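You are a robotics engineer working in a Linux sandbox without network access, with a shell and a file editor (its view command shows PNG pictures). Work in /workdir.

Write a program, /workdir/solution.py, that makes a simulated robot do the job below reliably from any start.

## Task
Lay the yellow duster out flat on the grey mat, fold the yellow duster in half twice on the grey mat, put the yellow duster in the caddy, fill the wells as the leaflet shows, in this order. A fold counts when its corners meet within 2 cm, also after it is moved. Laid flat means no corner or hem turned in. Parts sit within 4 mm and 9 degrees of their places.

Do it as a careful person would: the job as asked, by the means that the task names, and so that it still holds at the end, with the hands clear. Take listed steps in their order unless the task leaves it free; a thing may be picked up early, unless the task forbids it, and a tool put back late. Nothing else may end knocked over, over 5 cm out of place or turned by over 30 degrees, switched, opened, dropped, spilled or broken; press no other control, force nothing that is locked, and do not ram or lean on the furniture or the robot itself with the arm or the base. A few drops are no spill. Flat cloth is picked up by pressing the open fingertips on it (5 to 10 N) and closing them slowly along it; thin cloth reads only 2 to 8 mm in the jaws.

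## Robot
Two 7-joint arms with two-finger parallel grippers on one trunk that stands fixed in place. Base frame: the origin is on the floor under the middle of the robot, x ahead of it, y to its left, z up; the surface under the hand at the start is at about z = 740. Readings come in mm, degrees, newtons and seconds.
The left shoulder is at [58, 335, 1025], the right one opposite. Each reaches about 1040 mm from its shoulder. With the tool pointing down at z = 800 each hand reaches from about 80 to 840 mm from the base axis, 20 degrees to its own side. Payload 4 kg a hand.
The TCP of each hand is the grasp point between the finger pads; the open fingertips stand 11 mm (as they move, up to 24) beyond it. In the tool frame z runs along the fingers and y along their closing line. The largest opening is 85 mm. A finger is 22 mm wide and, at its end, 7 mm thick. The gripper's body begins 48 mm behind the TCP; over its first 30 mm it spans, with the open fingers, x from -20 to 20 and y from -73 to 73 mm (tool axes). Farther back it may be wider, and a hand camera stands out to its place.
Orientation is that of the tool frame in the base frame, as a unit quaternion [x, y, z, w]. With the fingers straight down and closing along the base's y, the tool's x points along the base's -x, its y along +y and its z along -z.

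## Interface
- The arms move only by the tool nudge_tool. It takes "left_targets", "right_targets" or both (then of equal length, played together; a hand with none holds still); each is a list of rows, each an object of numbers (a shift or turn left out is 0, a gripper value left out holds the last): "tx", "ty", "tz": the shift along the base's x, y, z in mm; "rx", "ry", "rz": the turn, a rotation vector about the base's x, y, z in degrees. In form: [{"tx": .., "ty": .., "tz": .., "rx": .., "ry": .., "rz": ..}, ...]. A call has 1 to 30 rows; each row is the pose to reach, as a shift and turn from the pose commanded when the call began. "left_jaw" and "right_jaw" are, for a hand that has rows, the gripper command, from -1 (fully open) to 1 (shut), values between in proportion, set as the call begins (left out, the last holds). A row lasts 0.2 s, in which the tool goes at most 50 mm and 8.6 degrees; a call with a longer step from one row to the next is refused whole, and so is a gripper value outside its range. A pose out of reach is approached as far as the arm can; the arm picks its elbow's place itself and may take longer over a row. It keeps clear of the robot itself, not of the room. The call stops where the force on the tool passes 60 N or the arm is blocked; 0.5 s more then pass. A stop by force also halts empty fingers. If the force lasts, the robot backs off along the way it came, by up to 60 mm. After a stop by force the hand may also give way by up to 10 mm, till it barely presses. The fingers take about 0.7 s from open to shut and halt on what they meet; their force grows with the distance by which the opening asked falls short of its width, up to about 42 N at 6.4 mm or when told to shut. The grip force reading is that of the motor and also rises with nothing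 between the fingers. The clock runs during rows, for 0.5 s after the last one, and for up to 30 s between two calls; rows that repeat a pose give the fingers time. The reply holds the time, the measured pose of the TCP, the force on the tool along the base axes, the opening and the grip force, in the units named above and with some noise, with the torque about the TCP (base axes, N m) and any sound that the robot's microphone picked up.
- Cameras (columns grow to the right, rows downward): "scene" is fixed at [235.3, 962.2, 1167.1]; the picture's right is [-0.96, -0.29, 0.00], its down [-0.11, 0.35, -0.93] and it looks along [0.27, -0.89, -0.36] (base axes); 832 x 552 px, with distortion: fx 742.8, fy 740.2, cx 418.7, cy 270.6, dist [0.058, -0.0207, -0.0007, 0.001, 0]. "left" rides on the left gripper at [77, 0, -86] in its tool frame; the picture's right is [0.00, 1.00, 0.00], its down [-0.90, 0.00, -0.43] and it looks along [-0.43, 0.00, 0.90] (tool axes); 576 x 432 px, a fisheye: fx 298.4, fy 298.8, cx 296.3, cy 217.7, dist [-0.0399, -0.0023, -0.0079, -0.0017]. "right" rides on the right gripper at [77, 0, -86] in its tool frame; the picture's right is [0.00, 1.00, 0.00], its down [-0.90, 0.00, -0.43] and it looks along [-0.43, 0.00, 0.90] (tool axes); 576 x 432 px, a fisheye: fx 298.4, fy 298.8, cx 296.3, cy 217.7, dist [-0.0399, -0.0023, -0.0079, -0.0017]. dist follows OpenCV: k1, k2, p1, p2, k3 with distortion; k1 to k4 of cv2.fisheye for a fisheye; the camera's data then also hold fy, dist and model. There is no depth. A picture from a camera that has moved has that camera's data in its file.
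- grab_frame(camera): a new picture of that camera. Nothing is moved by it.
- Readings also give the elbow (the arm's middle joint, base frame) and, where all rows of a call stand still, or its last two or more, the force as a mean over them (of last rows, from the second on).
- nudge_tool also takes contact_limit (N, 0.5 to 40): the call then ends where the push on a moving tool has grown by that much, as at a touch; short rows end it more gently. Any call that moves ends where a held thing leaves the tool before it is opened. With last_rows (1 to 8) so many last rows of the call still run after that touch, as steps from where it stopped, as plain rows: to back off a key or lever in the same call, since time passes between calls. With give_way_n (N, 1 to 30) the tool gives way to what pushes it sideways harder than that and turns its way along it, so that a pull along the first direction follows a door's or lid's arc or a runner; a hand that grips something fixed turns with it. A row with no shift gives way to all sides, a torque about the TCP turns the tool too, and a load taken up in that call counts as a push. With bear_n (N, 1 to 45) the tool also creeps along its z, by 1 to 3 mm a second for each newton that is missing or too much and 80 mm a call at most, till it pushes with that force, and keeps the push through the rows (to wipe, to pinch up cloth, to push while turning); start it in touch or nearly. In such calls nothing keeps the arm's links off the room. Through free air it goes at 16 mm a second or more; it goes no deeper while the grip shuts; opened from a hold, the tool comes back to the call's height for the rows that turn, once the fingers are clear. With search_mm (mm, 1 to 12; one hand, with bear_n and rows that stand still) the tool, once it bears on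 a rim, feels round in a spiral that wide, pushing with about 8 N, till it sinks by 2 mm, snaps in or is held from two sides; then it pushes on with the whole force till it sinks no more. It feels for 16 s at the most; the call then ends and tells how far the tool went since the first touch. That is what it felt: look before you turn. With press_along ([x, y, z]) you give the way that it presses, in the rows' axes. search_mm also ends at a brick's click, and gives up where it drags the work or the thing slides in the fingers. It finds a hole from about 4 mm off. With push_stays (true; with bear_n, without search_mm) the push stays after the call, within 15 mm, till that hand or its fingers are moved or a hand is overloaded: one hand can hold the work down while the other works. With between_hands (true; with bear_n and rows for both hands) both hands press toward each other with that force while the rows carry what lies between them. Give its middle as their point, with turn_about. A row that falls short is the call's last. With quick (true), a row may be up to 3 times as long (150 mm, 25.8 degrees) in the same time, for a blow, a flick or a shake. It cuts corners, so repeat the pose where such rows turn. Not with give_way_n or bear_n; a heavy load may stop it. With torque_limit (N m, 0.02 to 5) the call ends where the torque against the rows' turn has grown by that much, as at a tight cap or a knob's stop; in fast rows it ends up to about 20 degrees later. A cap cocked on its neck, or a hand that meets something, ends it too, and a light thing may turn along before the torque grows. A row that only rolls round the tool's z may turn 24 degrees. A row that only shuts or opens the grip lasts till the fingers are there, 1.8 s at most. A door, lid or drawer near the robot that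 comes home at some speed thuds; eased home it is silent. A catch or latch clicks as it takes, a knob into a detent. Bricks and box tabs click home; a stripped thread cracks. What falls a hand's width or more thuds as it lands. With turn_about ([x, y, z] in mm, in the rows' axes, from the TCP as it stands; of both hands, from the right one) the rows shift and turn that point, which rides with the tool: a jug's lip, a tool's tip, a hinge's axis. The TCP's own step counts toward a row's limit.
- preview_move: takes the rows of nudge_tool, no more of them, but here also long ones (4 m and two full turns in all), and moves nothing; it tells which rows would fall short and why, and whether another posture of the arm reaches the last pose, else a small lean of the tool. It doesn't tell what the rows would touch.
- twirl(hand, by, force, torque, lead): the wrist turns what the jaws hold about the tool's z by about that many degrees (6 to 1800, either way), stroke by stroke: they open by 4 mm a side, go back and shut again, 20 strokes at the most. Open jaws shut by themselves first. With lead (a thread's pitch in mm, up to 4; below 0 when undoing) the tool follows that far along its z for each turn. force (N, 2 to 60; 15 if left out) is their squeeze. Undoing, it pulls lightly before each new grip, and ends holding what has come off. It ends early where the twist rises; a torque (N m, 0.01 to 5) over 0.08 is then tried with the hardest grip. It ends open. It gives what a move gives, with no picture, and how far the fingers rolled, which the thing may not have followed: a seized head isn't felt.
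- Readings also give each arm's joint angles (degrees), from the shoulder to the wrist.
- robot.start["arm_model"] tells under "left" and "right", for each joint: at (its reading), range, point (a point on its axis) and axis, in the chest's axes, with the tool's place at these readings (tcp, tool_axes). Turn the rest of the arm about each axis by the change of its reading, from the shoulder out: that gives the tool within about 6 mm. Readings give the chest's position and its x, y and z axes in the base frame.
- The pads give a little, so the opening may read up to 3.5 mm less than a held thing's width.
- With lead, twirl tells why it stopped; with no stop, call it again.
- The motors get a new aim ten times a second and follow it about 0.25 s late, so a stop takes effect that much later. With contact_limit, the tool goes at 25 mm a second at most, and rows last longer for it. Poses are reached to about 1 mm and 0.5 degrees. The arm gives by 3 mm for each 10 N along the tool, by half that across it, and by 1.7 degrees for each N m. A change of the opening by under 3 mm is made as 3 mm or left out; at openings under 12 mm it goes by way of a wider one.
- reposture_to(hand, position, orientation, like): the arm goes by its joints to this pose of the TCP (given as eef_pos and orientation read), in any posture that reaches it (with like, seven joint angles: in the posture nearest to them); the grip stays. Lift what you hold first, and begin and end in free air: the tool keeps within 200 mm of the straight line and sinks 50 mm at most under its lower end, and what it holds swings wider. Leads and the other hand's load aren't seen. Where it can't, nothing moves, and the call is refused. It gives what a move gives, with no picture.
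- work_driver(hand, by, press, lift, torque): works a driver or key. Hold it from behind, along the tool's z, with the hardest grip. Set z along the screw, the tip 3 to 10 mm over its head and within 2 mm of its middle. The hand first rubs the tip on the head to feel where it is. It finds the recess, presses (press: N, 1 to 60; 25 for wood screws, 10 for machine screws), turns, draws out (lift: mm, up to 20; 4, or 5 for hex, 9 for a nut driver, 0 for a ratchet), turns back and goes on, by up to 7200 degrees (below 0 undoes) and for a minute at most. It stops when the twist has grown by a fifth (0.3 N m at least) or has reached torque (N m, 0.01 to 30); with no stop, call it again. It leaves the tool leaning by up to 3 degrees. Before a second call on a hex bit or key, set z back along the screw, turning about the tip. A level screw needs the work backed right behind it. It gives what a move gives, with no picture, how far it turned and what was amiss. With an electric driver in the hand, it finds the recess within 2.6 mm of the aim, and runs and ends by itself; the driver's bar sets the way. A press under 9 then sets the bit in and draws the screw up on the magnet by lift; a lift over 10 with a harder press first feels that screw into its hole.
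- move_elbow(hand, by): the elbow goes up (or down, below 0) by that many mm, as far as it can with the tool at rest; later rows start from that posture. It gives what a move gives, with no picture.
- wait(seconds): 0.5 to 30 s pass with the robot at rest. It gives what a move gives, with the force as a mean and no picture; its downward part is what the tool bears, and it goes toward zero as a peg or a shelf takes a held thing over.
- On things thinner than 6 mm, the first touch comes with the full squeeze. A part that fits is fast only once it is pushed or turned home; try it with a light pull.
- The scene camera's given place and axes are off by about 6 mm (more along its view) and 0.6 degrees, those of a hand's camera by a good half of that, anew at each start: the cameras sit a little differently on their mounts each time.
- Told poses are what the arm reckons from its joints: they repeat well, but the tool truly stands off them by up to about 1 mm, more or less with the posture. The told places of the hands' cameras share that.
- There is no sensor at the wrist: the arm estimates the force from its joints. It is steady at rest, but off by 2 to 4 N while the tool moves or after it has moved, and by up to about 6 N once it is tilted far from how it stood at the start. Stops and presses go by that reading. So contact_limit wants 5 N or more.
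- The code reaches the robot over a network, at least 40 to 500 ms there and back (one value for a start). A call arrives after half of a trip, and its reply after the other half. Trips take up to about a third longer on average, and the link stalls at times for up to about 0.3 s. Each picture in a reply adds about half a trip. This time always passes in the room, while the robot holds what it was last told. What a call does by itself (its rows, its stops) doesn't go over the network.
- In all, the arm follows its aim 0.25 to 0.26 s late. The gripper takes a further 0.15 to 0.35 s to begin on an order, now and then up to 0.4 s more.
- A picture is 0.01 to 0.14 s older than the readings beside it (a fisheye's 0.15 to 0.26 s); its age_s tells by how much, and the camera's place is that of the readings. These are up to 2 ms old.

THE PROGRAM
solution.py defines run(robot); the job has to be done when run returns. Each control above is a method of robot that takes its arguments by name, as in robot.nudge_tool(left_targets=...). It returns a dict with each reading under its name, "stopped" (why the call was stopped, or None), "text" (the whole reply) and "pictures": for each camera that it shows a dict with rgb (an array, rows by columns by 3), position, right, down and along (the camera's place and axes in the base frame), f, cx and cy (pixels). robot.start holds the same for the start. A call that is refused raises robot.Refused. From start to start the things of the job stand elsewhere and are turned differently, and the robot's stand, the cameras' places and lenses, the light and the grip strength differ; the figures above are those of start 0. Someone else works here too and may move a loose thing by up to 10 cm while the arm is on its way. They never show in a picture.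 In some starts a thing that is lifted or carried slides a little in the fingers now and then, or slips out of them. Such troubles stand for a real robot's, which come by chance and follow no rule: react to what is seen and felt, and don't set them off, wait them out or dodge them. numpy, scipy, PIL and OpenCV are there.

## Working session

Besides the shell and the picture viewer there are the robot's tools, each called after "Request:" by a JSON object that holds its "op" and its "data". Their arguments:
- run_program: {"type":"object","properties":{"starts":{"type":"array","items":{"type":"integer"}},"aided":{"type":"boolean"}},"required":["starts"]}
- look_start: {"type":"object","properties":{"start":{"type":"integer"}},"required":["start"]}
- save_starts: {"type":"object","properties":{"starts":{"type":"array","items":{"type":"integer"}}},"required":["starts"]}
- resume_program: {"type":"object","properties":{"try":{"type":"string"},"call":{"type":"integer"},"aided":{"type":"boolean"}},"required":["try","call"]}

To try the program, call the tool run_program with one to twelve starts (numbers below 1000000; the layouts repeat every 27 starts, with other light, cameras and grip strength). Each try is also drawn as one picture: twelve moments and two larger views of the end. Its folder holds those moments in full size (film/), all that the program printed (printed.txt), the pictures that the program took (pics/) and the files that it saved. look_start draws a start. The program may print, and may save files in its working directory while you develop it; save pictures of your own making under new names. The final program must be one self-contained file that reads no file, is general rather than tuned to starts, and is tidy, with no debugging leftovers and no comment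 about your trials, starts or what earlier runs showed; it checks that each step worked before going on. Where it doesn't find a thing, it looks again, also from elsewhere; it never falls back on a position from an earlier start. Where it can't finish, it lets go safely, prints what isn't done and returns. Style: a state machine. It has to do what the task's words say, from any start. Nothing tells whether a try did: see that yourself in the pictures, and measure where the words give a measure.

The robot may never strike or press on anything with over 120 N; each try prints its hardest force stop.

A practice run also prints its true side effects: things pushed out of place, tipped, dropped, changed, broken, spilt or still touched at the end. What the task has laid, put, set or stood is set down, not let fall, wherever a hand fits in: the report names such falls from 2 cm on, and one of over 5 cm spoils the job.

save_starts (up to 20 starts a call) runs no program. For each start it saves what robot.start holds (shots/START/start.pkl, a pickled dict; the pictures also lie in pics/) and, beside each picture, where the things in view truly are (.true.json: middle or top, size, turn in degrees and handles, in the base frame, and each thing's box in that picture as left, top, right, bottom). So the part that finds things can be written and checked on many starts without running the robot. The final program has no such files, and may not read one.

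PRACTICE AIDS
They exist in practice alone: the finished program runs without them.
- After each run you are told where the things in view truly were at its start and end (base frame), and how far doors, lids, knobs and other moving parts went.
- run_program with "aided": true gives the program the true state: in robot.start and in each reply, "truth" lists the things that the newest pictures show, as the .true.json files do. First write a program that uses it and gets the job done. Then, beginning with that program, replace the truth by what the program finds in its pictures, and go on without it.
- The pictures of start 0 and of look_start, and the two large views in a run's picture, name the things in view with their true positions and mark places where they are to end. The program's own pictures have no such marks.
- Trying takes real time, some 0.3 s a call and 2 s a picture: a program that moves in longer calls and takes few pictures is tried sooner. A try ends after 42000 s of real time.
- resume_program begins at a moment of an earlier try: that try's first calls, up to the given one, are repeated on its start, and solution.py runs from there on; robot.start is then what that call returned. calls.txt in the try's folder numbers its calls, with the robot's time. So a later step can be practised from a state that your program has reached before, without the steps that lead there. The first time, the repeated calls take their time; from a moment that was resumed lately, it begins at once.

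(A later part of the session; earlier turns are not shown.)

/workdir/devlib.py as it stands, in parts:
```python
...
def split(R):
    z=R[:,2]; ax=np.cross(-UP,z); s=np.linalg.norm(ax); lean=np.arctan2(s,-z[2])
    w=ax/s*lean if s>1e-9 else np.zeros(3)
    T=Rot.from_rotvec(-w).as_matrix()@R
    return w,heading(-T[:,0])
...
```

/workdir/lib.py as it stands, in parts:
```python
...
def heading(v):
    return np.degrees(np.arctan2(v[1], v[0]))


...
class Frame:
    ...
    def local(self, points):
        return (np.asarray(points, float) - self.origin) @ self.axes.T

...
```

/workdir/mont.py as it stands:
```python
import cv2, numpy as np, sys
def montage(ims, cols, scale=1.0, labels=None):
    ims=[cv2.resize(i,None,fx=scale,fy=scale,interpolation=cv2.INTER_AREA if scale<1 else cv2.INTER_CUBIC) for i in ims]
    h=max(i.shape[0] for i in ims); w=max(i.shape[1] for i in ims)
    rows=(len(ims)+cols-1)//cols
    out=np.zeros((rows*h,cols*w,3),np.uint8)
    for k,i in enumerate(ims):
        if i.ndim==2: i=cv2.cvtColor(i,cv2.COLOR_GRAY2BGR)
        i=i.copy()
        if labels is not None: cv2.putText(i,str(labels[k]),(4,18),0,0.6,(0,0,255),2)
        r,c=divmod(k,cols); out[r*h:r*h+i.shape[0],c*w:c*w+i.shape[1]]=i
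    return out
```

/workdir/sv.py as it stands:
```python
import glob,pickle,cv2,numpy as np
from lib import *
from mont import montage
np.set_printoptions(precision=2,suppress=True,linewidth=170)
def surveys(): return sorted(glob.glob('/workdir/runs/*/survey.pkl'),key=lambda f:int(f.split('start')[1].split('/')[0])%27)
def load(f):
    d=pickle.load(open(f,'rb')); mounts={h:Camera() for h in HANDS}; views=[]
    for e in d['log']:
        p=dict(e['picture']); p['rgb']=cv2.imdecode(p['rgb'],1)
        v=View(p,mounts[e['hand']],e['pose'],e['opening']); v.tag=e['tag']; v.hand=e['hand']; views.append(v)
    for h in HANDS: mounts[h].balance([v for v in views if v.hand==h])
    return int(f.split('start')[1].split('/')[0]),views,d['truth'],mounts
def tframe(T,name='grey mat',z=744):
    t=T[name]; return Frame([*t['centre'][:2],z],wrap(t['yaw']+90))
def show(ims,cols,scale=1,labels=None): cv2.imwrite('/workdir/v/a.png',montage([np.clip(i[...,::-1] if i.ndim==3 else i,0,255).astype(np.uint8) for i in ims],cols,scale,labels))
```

```bash
cd /workdir; cat > /tmp/c.py <<'E'
from sv import *
for f in surveys():
    d=pickle.load(open(f,'rb')); T=d['truth']; s=int(f.split('start')[1].split('/')[0])
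    m=tframe(T); C=m.local(T['yellow duster']['own_corners'])
    print(s%27, 'mat',m.origin[:2].round(),'%.0f'%m.yaw,'C1',C[1].round(),'C2',C[2].round(),'C0',C[0].round(),'C3',C[3].round(),'th %.0f'%heading(C[1]-C[2]), 'top',round(T['yellow duster']['top_z']-744))
E
PYTHONPATH=. python /tmp/c.py; grep -v "^[0-9]* nudge.*F\[.*w[1-4][0-9]\.. g[0-3] " runs/068_start69/log.txt | cut -c1-200 | tail -8;  tail -22 runs/068_start54/log.txt | cut -c1-200
```

```text
28 nudge t71 r p[619, -193, 770] F[-1, 2, 6] w3.6 g3 q[10, 48, -4, 90, -2, 33, 16]  
29 nudge t72 r p[600, -203, 774] F[0, -1, -2] w0.0 g20 q[9, 46, -4, 94, -2, 32, 17] stopped in row 1 (right hand): the held thing left the tool; the commanded pose is now the measured one 
31 look left [[323, -347, -3], [163, -107, 6], [-89, -222, -3], [54, -478, -24]] top 18 open 1.00
43 nudge t94 l p[373, -292, 765] F[1, 1, 4] w2.0 g5 q[29, 76, -59, 101, -39, -47, 81]  
44 nudge t95 l p[373, -292, 765] F[1, 1, 4] w2.0 g4 q[29, 76, -59, 101, -39, -47, 81]  
45 nudge t99 l p[337, -235, 1067] F[-1, 0, 2] w2.0 g5 q[6, 52, -89, 94, -118, -40, 167] r p[575, -248, 1029] F[0, 0, 0] w0.0 g19 q[14, 23, 7, 81, -1, 66, -8]  
!! lay_flat the right hand does not hold the duster
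## end 45 [[36, -265, -3], [-118, -122, 52], [-104, -154, 287], [-124, -137, 59]] top 314 open 0.20
24 nudge t66 r p[857, -323, 768] F[0, -2, 7] w16.7 g1 q[-3, 75, -8, 29, 5, 60, 12]  
25 nudge t72 r p[857, -322, 768] F[0, -1, 6] w11.6 g0 q[-2, 75, -8, 28, 5, 61, 11]  
26 nudge t73 r p[857, -322, 768] F[0, -1, 5] w11.6 g0 q[-2, 75, -8, 28, 5, 61, 11]  
27 nudge t78 r p[857, -322, 768] F[-1, -2, 5] w2.5 g6 q[-3, 75, -8, 29, 5, 61, 11]  
28 nudge t79 r p[857, -322, 768] F[-1, -2, 5] w2.5 g6 q[-3, 75, -8, 29, 5, 61, 11]  
29 nudge t80 r p[836, -326, 773] F[0, 0, 2] w2.1 g3 q[-4, 70, -9, 40, 6, 55, 11]  
30 nudge t84 l p[596, -350, 834] F[-1, -1, 2] w46.4 g0 q[38, 68, -14, 50, -34, 28, 65]  
31 look left [[404, -366, -3], [292, -128, -3], [28, -171, 1], [115, -460, -3]] top 22 open 0.97
32 nudge t87 l p[595, -349, 768] F[0, -1, 5] w46.4 g0 q[36, 75, -19, 50, -34, 22, 71]  
33 nudge t88 l p[595, -349, 767] F[0, -2, 7] w46.4 g0 q[36, 75, -19, 50, -34, 22, 71]  
34 nudge t89 l p[597, -348, 768] F[1, -2, 4] w41.6 g0 q[36, 75, -20, 50, -34, 21, 72]  
35 nudge t91 l p[598, -347, 768] F[1, -1, 6] w35.9 g1 q[36, 75, -20, 50, -34, 21, 72]  
36 nudge t92 l p[600, -347, 768] F[2, 0, 7] w31.2 g2 q[36, 75, -20, 50, -34, 21, 72]  
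37 nudge t94 l p[598, -348, 768] F[2, -1, 7] w24.9 g1 q[36, 75, -20, 50, -34, 21, 72]  
38 nudge t95 l p[599, -347, 768] F[3, -2, 6] w22.4 g2 q[36, 75, -20, 50, -34, 21, 72]  
39 nudge t96 l p[600, -347, 768] F[3, -2, 7] w16.7 g2 q[36, 75, -20, 50, -34, 21, 72]  
40 nudge t98 l p[598, -348, 767] F[2, -1, 6] w12.0 g1 q[36, 75, -20, 50, -34, 21, 72]  
41 nudge t98 l p[598, -348, 767] F[2, -2, 5] w12.0 g1 q[36, 75, -20, 50, -34, 21, 72]  
42 nudge t100 l p[597, -348, 765] F[2, -1, 4] w0.0 g29 q[36, 75, -20, 50, -34, 21, 71]  
43 nudge t101 l p[597, -348, 765] F[2, -1, 4] w0.0 g30 q[36, 75, -20, 50, -34, 21, 71]  
!! lay_flat the left hand does not hold the duster
## end 43 [[394, -362, -3], [293, -127, -3], [24, -177, 19], [107, -461, -3]] top 21 open 0.97Traceback (most recent call last):
  File "/tmp/c.py", line 1, in <module>
    from sv import *
  File "/workdir/sv.py", line 1, in <module>
    import glob,pickle,cv2,numpy as np
ModuleNotFoundError: No module named 'cv2'
```

```bash
cd /workdir; cp /tmp/c.py /workdir/dev/_c.py; python - <<'E'
exec(open('/tmp/c.py').read())
E
grep -h -E " (close|shut|pinch)[a-z0-9]* (left|right)" runs/0[0-6]*/printed.txt | sed -E 's/ p \[[^]]*\]//; s/ q \[[^]]*\]//' | awk '{print $2,$3,$(NF-3),$(NF-2),$(NF-1),$NF}' | cut -c1-60 | sort | uniq | awk '{printf "%s | ", $0} END{print ""}' | cut -c1-3500
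```

```text
0 mat [ 545. -169.] -1 C1 [ 315. -113.   -2.] C2 [  20. -181.    0.] C0 [ 389. -406.   -3.] C3 [  93. -473.   -6.] th 13 top 2
1 mat [445.  -8.] -4 C1 [266. -98.  -2.] C2 [ -11. -220.   -3.] C0 [ 394. -371.   -3.] C3 [ 116. -481.  -20.] th 24 top 2
2 mat [ 545. -109.] 1 C1 [ 184. -109.    1.] C2 [ -96. -224.   -3.] C0 [ 303. -386.   -3.] C3 [  24. -485.  -21.] th 22 top 2
3 mat [488. -52.] -2 C1 [242. -90.  -2.] C2 [ -14. -249.   -3.] C0 [ 406. -344.   -3.] C3 [ 145. -492.  -17.] th 32 top 2
4 mat [635. -36.] 0 C1 [ 366. -195.   -2.] C2 [  63. -182.   -3.] C0 [ 359. -497.   -3.] C3 [  56. -484.   -3.] th -2 top -1
5 mat [533.  -8.] 0 C1 [ 251. -134.   -2.] C2 [ -47. -193.   -3.] C0 [ 316. -429.   -3.] C3 [  18. -488.   -7.] th 11 top 2
6 mat [ 541. -152.] 4 C1 [ 294. -164.   -2.] C2 [  -7. -203.   -3.] C0 [ 337. -464.   -3.] C3 [  37. -501.   -8.] th 7 top 2
7 mat [482. -50.] -2 C1 [ 323. -110.   -2.] C2 [  31. -191.   -3.] C0 [ 410. -399.   -3.] C3 [ 118. -481.   -4.] th 16 top 2
8 mat [632.  -6.] -1 C1 [ 269. -119.   -2.] C2 [ -10. -237.   -3.] C0 [ 381. -400.   -3.] C3 [ 103. -491.   21.] th 23 top 21
9 mat [ 588. -143.] 0 C1 [ 243. -189.   -2.] C2 [ -53. -255.   -3.] C0 [ 313. -484.   -3.] C3 [  39. -496.   24.] th 13 top 24
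10 mat [497. -66.] 3 C1 [ 216. -128.   -2.] C2 [ -39. -291.   -3.] C0 [ 384. -381.   -3.] C3 [ 137. -438.    5.] th 33 top 7
11 mat [ 595. -101.] 4 C1 [ 208. -176.   -2.] C2 [ -77. -279.   -3.] C0 [ 314. -459.   -3.] C3 [  54. -445.    5.] th 20 top 10
12 mat [490. -22.] 2 C1 [ 284. -126.   -2.] C2 [ -18. -159.    1.] C0 [ 323. -426.   -3.] C3 [  22. -459.   -3.] th 6 top 2
13 mat [592.  -7.] -4 C1 [ 344. -161.   -2.] C2 [  45. -215.   -3.] C0 [ 398. -459.   -5.] C3 [ 109. -480.  -40.] th 10 top 3
14 mat [ 641. -110.] 3 C1 [ 300. -158.   -2.] C2 [  -0. -199.   -3.] C0 [ 347. -454.   -3.] C3 [  47. -490.  -12.] th 8 top 3
15 mat [432. -71.] 0 C1 [179. -97.   1.] C2 [ -93. -231.   -3.] C0 [ 316. -367.   -3.] C3 [  44. -472.  -35.] th 26 top 2
16 mat [533. -19.] -2 C1 [ 345. -139.   -2.] C2 [  50. -203.   -3.] C0 [ 408. -435.   -3.] C3 [ 119. -476.   21.] th 12 top 21
17 mat [ 495. -170.] 2 C1 [ 241. -143.   -2.] C2 [ -39. -257.   -3.] C0 [ 359. -422.   -3.] C3 [  94. -434.    2.] th 22 top 8
18 mat [ 533. -101.] 0 C1 [ 311. -114.   -2.] C2 [  30. -229.   -3.] C0 [ 431. -392.   -3.] C3 [ 154. -498.   16.] th 22 top 16
19 mat [545. -10.] -1 C1 [ 254. -160.   -2.] C2 [ -32. -262.   -3.] C0 [ 356. -445.   -3.] C3 [  83. -451.    9.] th 20 top 9
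20 mat [543.  10.] -2 C1 [ 244. -128.   -2.] C2 [ -21. -275.   -3.] C0 [ 394. -390.   -3.] C3 [ 138. -505.    5.] th 29 top 18
21 mat [ 588. -125.] 1 C1 [ 334. -138.   -2.] C2 [  38. -204.   -3.] C0 [ 394. -434.   -3.] C3 [ 113. -475.  -25.] th 13 top 6
22 mat [ 595. -124.] 4 C1 [ 271. -166.   -2.] C2 [ -26. -231.   -3.] C0 [ 340. -461.   -3.] C3 [  57. -480.   19.] th 12 top 19
23 mat [445.   0.] 1 C1 [ 324. -182.   -2.] C2 [  21. -201.   -3.] C0 [ 349. -483.   -3.] C3 [  48. -496.  -16.] th 4 top -1
24 mat [502.   1.] 1 C1 [ 128. -130.    2.] C2 [-133. -286.   -3.] C0 [ 287. -387.   -3.] C3 [  25. -501.   25.] th 31 top 25
25 mat [545.  -1.] -1 C1 [194. -93.  -1.] C2 [ -42. -284.   -3.] C0 [ 388. -325.   -3.] C3 [ 151. -495.   21.] th 39 top 21
26 mat [ 544. -118.] -2 C1 [ 383. -160.   -2.] C2 [  79. -152.    1.] C0 [ 381. -462.   -4.] C3 [  78. -455.   -3.] th -1 top 2
close left now the measured one | close left w 0.0 g 0.7 | close left w 0.0 g 28.0 | close left w 0.0 g 29.7 | close left w 1.9 g 10.5 | close left w 2.1 g 10.8 | close left w 2.1 g 12.9 | close left w 2.1 g 13.4 | close left w 2.1 g 13.5 | close left w 2.1 g 15.3 | close left w 2.1 g 38.7 | close left w 2.1 g 38.8 | close left w 2.1 g 9.6 | close left w 2.1 g 9.9 | close left w 2.4 g 6.3 | close left w 2.4 g 7.0 | close left w 2.4 g 9.9 | close left w 2.5 g 7.2 | close left w 2.7 g 7.5 | close left w 2.7 g 7.7 | close left w 2.7 g 8.2 | close right now the measured one | close right w 0.0 g 1.2 | close right w 0.0 g 11.7 | close right w 0.0 g 12.8 | close right w 0.0 g 15.3 | close right w 0.0 g 22.8 | close right w 0.0 g 26.4 | close right w 0.0 g 3.0 | close right w 0.0 g 31.5 | close right w 0.0 g 32.3 | close right w 1.4 g 2.1 | close right w 1.4 g 3.9 | close right w 1.5 g 1.9 | close right w 1.5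 g 33.8 | close right w 1.5 g 38.6 | close right w 1.5 g 41.4 | close right w 1.9 g 11.4 | close right w 1.9 g 12.9 | close right w 1.9 g 37.5 | close right w 1.9 g 37.8 | close right w 1.9 g 41.7 | close right w 1.9 g 42.2 | close right w 1.9 g 9.1 | close right w 13.7 g 1.7 | close right w 13.7 g 2.0 | close right w 15.2 g 0.5 | close right w 2.1 g 13.2 | close right w 2.1 g 13.7 | close right w 2.1 g 13.8 | close right w 2.1 g 15.0 | close right w 2.1 g 34.6 | close right w 2.1 g 38.6 | close right w 2.1 g 38.7 | close right w 2.1 g 7.7 | close right w 2.1 g 7.8 | close right w 2.9 g 5.1 | close right w 23.3 g 2.1 | close right w 25.9 g 2.1 | close right w 28.1 g 1.0 | close right w 3.0 g 8.2 | close right w 3.2 g 2.7 | close right w 3.6 g 2.4 | close right w 3.6 g 6.9 | close right w 3.7 g 8.8 | close right w 4.5 g 10.0 | close right w 4.5 g 5.7 | close right w 44.4 g 0.6 | close right w 6.9 g 27.7 | close right w 9.3 g 38.4 | shut right w 1.9 g 37.8 | shut right w 2.1 g 34.3 | shut right w 3.2 g 3.2 | 
```

```bash
cd /workdir; for s in 65 58 73; do echo == $s; grep -v "^[0-9]* nudge.* w[1-4][0-9]\.. g[0-3] q[^r]*$" runs/068_start$s/log.txt | cut -c1-230 | tail -n +12 | tail -32 | grep -v "r p.*l p"; done | cut -c1-215 | awk 'NR<=60'
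```

```text
== 65
11 nudge t40 l p[496, 184, 984] F[0, 0, 0] w85.1 g0 q[21, 23, 4, 88, -1, 68, 29]  
## find_duster 11 [[317, -456, -3], [210, -174, -2], [-74, -279, -3], [58, -444, 5]] top 10 open 0.98
12 nudge t43 r p[713, -371, 1037] F[-1, 0, 1] w85.1 g0 q[-12, 45, -26, 44, 20, 84, 105]  
13 look right [[317, -456, -3], [210, -174, -2], [-74, -279, -3], [58, -444, 5]] top 10 open 0.98
## lay_flat 13 [[317, -456, -3], [210, -174, -2], [-74, -279, -3], [58, -444, 5]] top 10 open 0.98
14 nudge t46 l p[567, -79, 951] F[0, 0, -1] w85.1 g0 q[1, 40, -38, 99, -35, 12, 75]  
16 look right [[317, -456, -3], [210, -174, -2], [-74, -279, -3], [58, -444, 5]] top 10 open 0.98
28 nudge t68 r p[825, -299, 766] F[-3, -3, 8] w6.4 g11 q[-3, 73, -13, 33, 9, 63, 21]  
29 nudge t69 r p[825, -299, 766] F[-3, -3, 8] w6.4 g11 q[-3, 73, -13, 33, 9, 63, 21]  
30 nudge t70 r p[804, -305, 767] F[-1, -1, 2] w1.9 g24 q[-4, 69, -13, 42, 9, 59, 20]  
32 look left [[326, -424, -3], [198, -200, -3], [-72, -273, -3], [65, -434, 2]] top 11 open 0.94
43 nudge t92 l p[570, -381, 765] F[0, 0, 7] w6.1 g7 q[45, 72, -12, 56, -36, 8, 55]  
44 nudge t92 l p[570, -381, 765] F[0, 0, 7] w6.1 g6 q[45, 72, -12, 56, -36, 8, 55]  
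45 nudge t96 l p[510, -269, 1060] F[2, 0, -2] w1.9 g24 q[33, 41, -16, 63, -30, 45, 60] r p[748, -268, 1028] F[-1, 0, -1] w1.6 g24 q[3, 48, -8, 37, 6, 83, -4]  
!! lay_flat a move with the duster was stopped: out of reach
## end 45 [[150, -204, 10], [119, -169, 227], [-102, -151, 283], [-146, -199, 43]] top 308 open 0.17
== 58
11 nudge t45 l p[555, 254, 984] F[0, 1, 2] w85.3 g0 q[10, 29, 2, 80, -1, 71, 42]  
## find_duster 11 [[358, -497, -3], [365, -195, -2], [62, -182, -3], [55, -484, -3]] top -1 open 1.00
12 nudge t48 r p[735, -320, 1037] F[-2, 0, 1] w85.3 g0 q[-6, 49, -23, 36, 19, 88, 102]  
13 look right [[358, -497, -3], [365, -195, -2], [62, -182, -3], [55, -484, -3]] top -1 open 1.00
## lay_flat 13 [[358, -497, -3], [365, -195, -2], [62, -182, -3], [55, -484, -3]] top -1 open 1.00
14 nudge t52 l p[616, 90, 950] F[-1, 2, 0] w85.3 g0 q[-13, 48, -27, 75, -32, 61, 103]  
16 look right [[358, -497, -3], [365, -195, -2], [62, -182, -3], [55, -484, -3]] top -1 open 1.00
28 nudge t81 r p[981, -267, 767] F[-1, -1, 4] w3.5 g4 q[6, 81, 3, 26, 7, 31, -15]  
29 nudge t82 r p[981, -267, 767] F[-1, -1, 4] w3.5 g3 q[6, 81, 3, 26, 7, 31, -15]  
30 nudge t84 r p[959, -264, 769] F[-1, -1, 2] w1.7 g30 q[7, 76, 4, 37, 8, 26, -16]  
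!! lay_flat reposture_to was refused: it found no way there; nothing moved
## end 32 [[380, -468, -3], [334, -204, -3], [70, -180, -3], [76, -481, -3]] top 18 open 0.96
== 73
28 nudge t76 r p[803, -211, 767] F[0, -1, 6] w6.0 g8 q[6, 71, -7, 37, 6, 62, 8]  
29 nudge t76 r p[803, -211, 767] F[0, -1, 6] w6.0 g8 q[6, 71, -7, 37, 6, 62, 8]  
30 nudge t78 r p[781, -216, 770] F[0, 0, 0] w1.6 g34 q[6, 67, -8, 45, 6, 58, 8]  
32 look left [[367, -409, -3], [235, -177, 7], [-29, -256, -3], [104, -435, -2]] top 13 open 0.94
43 nudge t99 l p[540, -268, 764] F[1, 1, 5] w4.8 g5 q[22, 70, -40, 81, -47, -5, 95]  
44 nudge t100 l p[540, -268, 764] F[1, 1, 5] w4.8 g5 q[22, 70, -40, 81, -47, -5, 95]  
45 nudge t104 l p[449, -170, 1064] F[2, 0, 0] w1.6 g34 q[22, 28, -20, 87, -43, 43, 80] r p[686, -191, 1028] F[0, 0, 0] w1.6 g34 q[13, 41, -2, 51, 4, 79, -16]  
46 nudge t109 l p[454, 127, 774] F[2, 0, 2] w1.6 g34 q[-15, 49, -25, 115, -48, 26, 135] r p[690, 72, 775] F[0, 1, 2] w1.6 g34 q[35, 71, 1, 34, 5, 66, -38]  
47 nudge t111 l p[454, 126, 772] F[3, 0, 5] w1.6 g34 q[-15, 50, -25, 115, -48, 26, 135] r p[690, 72, 774] F[-1, 0, 6] w1.6 g34 q[35, 71, 1, 34, 5, 66, -38]  
## check_flat 49 [[164, -152, 1], [140, 79, 0], [-96, 151, 1], [-137, -135, 1]] top 23 open 0.87
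52 look left [[162, -151, 1], [140, 80, 1], [-94, 153, 1], [-137, -133, 1]] top 24 open 0.86
## fold_once 52 [[162, -151, 1], [140, 80, 1], [-94, 153, 1], [-137, -133, 1]] top 24 open 0.86
64 nudge t137 l p[566, 112, 769] F[1, -1, 6] w8.0 g19 q[33, 50, 18, 85, -19, 47, 84] r p[554, -140, 769] F[-2, -1, 4] w2.0 g34 q[14, 49, -11, 89, 12, 44, 57]  
65 nudge t138 l p[566, 112, 769] F[1, -1, 6] w8.0 g20 q[33, 50, 18, 85, -19, 47, 84] r p[554, -140, 769] F[-2, -1, 4] w2.0 g34 q[14, 49, -11, 89, 12, 44, 57]  
66 nudge t142 l p[319, 82, 925] F[1, 0, -1] w2.0 g34 q[52, 21, 18, 106, -13, 63, 64] r p[314, -172, 927] F[1, -1, 0] w2.0 g34 q[10, 16, -20, 115, 0, 59, 58]  
67 nudge t148 l p[481, 76, 778] F[0, 0, 1] w2.0 g34 q[38, 49, 17, 87, -20, 56, 79] r p[476, -176, 777] F[-1, 0, 0] w2.0 g34 q[9, 46, -14, 96, 9, 49, 62]  
68 look left [[-205, -192, -3], [-165, 49, 9], [-201, 107, -3], [-198, -189, 0]] top 28 open 0.50
69 look right [[-205, -192, -3], [-165, 49, 9], [-201, 107, -3], [-198, -189, 0]] top 28 open 0.50
70 nudge t151 l p[481, 76, 776] F[0, 0, 1] w2.0 g34 q[38, 49, 17, 86, -20, 57, 78] r p[488, -176, 776] F[-1, -1, 0] w2.0 g33 q[9, 47, -14, 93, 9, 50, 63]  
71 look left [[-193, -197, -2], [-163, 45, 8], [-201, 103, -3], [-185, -193, 0]] top 26 open 0.50
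72 look right [[-193, -198, -2], [-163, 45, 8], [-201, 103, -3], [-185, -193, 0]] top 26 open 0.50
73 nudge t153 l p[482, 77, 776] F[0, -1, -1] w2.0 g33 q[38, 50, 17, 86, -20, 57, 79] r p[494, -177, 776] F[-1, 0, 0] w2.0 g33 q[8, 47, -14, 92, 9, 51, 63]  
74 look left [[-187, -199, -3], [-162, 42, 8], [-200, 100, -3], [-177, -195, -1]] top 27 open 0.50
75 look right [[-187, -199, -3], [-162, 42, 8], [-200, 100, -3], [-177, -195, -1]] top 27 open 0.50
## check_strip 77 [[-186, -199, -3], [-162, 41, 9], [-196, 100, -3], [-177, -195, -1]] top 21 open 0.51
80 look left [[-186, -199, -3], [-162, 41, 9], [-196, 100, -3], [-177, -195, -1]] top 21 open 0.51
## fold_twice 80 [[-186, -199, -3], [-162, 41, 9], [-196, 100, -3], [-177, -195, -1]] top 21 open 0.51
82 nudge t169 l p[458, -115, 880] F[-1, 3, 2] w56.0 g0 q[57, 48, 5, 65, 9, 68, 114] r p[466, -210, 803] F[2, -3, -2] w43.6 g0 q[5, 34, -4, 114, -18, 30, 6] stopped in row 13 (left hand): the arm was blocked (hand on
83 nudge t170 l p[459, -113, 880] F[0, 3, 1] w55.6 g0 q[57, 48, 5, 65, 10, 69, 114]  
```

```bash
cd /workdir; python -c "
import cv2,glob
from mont import montage
fs=[sorted(glob.glob('runs/068_start%d/film/*'%s))[k] for s,k in ((65,-1),(58,-1),(73,-1))]
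ims=[cv2.imread(f) for f in fs]
cv2.imwrite('v/a.png',montage(ims,3,0.8,None))
"
```

```text
(no output)
```

View /workdir/v/a.png

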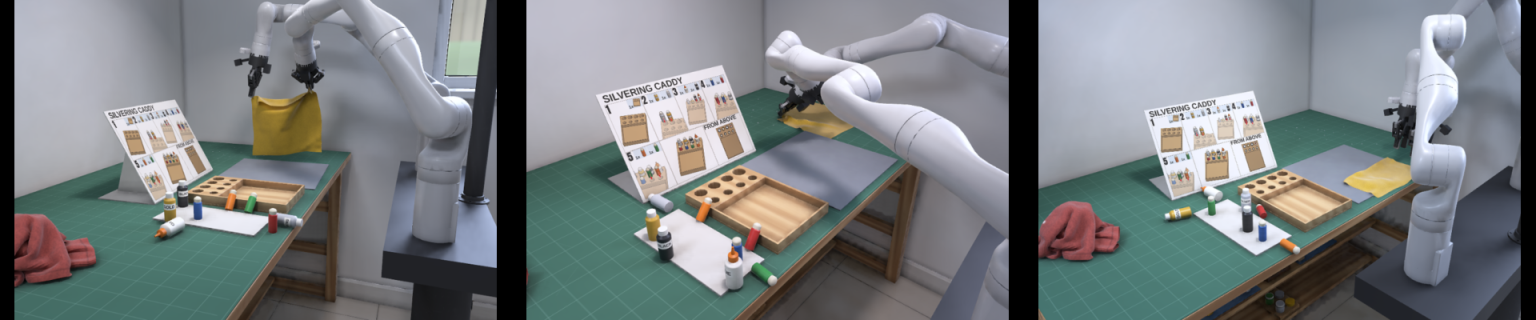

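```bash
cd /workdir; for r in $(ls runs | grep -E "^0(4[5-9]|5[0-9]|6[0-4])_"); do echo $r $(grep -c . runs/$r/solution.py) $(grep -oE "gather\([^)]*\)|pinch\([^)]*\)" runs/$r/solution.py | head -2); done | cut -c1-150 | tail -22; awk '/^def (gather)\(/{p=1;print;next} /^def /{p=0} p' devlib.py | tail -24; cat runs/063_start11/solution.py | cut -c1-220 | tail -32
```

```text
045_start11 23 pinch(b,{h:(g[h],R(h,0,dl[h])
046_start11 28 pinch(b,{h:(g[h],R(h,0)
047_start11 27 pinch(b,{h:(g[h],R(h,0,-6)
048_start11 28 pinch(b,{h:(g[h],R(h,0,-3)
049_start11 27
050_start11 28 gather(b,{h:(g[h],R(h,0,-3)
051_start11 35
052_start11 13
053_start11 20
054_start11 29
055_start11 27 gather(b,{h:(g[h],R()
056_start11 33
057_start11 24 gather(b,{h:(g[h],R(h)
058_start11 32
059_start11 34
060_start11 36
061_start11 38
062_start11 37
063_start11 47 gather(b,{h:(g[h],R(h)
064_start11 33
def gather(b,goals,w0=46,F=7,step=4.5):
    touch(b,goals,w0,F)
    for w in np.linspace(w0,13,int(round((w0-13)/step))+1)[1:]:
        b.hold({h:w for h in goals},1,bear_n=F,press_along=[0,0,-1])
    b.go(**{h:(b.pose(h)[0]+UP*1.2,None) for h in goals}); t=b.r['time']
    b.hold({h:0 for h in goals},1)
    print('gather dt %.1f'%(b.r['time']-t),[(b.r[h+'_width'],b.r[h+'_grip_force'],b.r[h+'_wrist_force'][2],b.r[h+'_eef_pos'][2]) for h in goals])
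    b.go(**{h:[at(h,xs-L-40,L-12,10),at(h,xs-L+30,L-54,10)] for h in SH},step=10); b.look('left'); b.look('right'); rel(b)
    b.go(**{h:[at(h,xs-45,28,10),at(h,xs-25,10,10)] for h in SH},step=10); b.look('left'); b.look('right'); C=rel(b)
    x=D((xs-25,xs-25)); K=D(((1,2),(0,3)))
    for k in range(2):
        for h in SH: x[h]+=max(0,-186-np.mean([(C[i]-M)@ex for i in K[h]]))*.9
        b.go(**{h:at(h,x[h],8,10) for h in SH},step=4); b.look('left'); C=rel(b)
    b.go(**{h:at(h,x[h]+6,6,10) for h in SH},jaws={h:16 for h in SH},step=4)
    b.go(**{h:[at(h,x[h]+30,8,10),at(h,x[h]+35,80,5)] for h in SH},step=10)
    b.look('left'); b.look('right'); C=rel(b)
    M,ex,ey,P,T=frame(b)
    X=D((-167,-62)); yaw=D((0,180)); mu=D((18,0)); lam=D((8,10)); W=D((56,44))
    def at(y,z,w=None): 
        return {h:(lowedge(P(X[h],-180+y,z-4),T(yaw[h],mu[h],lam[h]),W[h] if w is None else w,-ey),T(yaw[h],mu[h],lam[h])) for h in SH}
    travel(b,right=at(-13,120)['right'],jaws={'right':44})
    travel(b,**at(-13,50),jaws=W); b.go(**at(-13,-.3),step=8)
    for h in SH: b.show(h); b.look(h)
    b.go(**at(-1,-.3),step=1.5)
    b.go(**{h:[at(2,4)[h],at(16,16)[h]] for h in SH},step=1.5); b.look('left'); b.look('right'); rel(b)
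    for w in (36,24,12,0):
        b.go(**at(18,15,w),step=3,jaws={h:w for h in SH})
    b.hold({h:0 for h in SH},1)
    for h in SH: b.show(h); b.look(h)
    C=rel(b)
    def at(y,z,ly,m): return {h:(mid(P(X[h],y,z),T(yaw[h],m*(h=='left'),ly)),T(yaw[h],m*(h=='left'),ly)) for h in SH}
    def go(*S,**k):
        b.go(**{h:[s[h] for s in S] for h in SH},**{'step':12,'turn':5,**k}); b.look('left'); b.look('right'); rel(b)
        for h in SH: b.show(h)
    yt=((C[1]+C[2])/2-M)@ey
    go(at(-140,55,0,18),at(-90,90,-5,18),at(-30,100,-10,18))
    go(at(30,85,-10,18),at(yt-45,50,-15,18),at(yt-17,22,-20,18),at(yt-12,11,-20,18))
    go(at(yt-2,12,-20,18),jaws={h:24 for h in SH},step=4)
    go(at(yt+12,22,-20,18),at(yt+20,100,-10,10))
```

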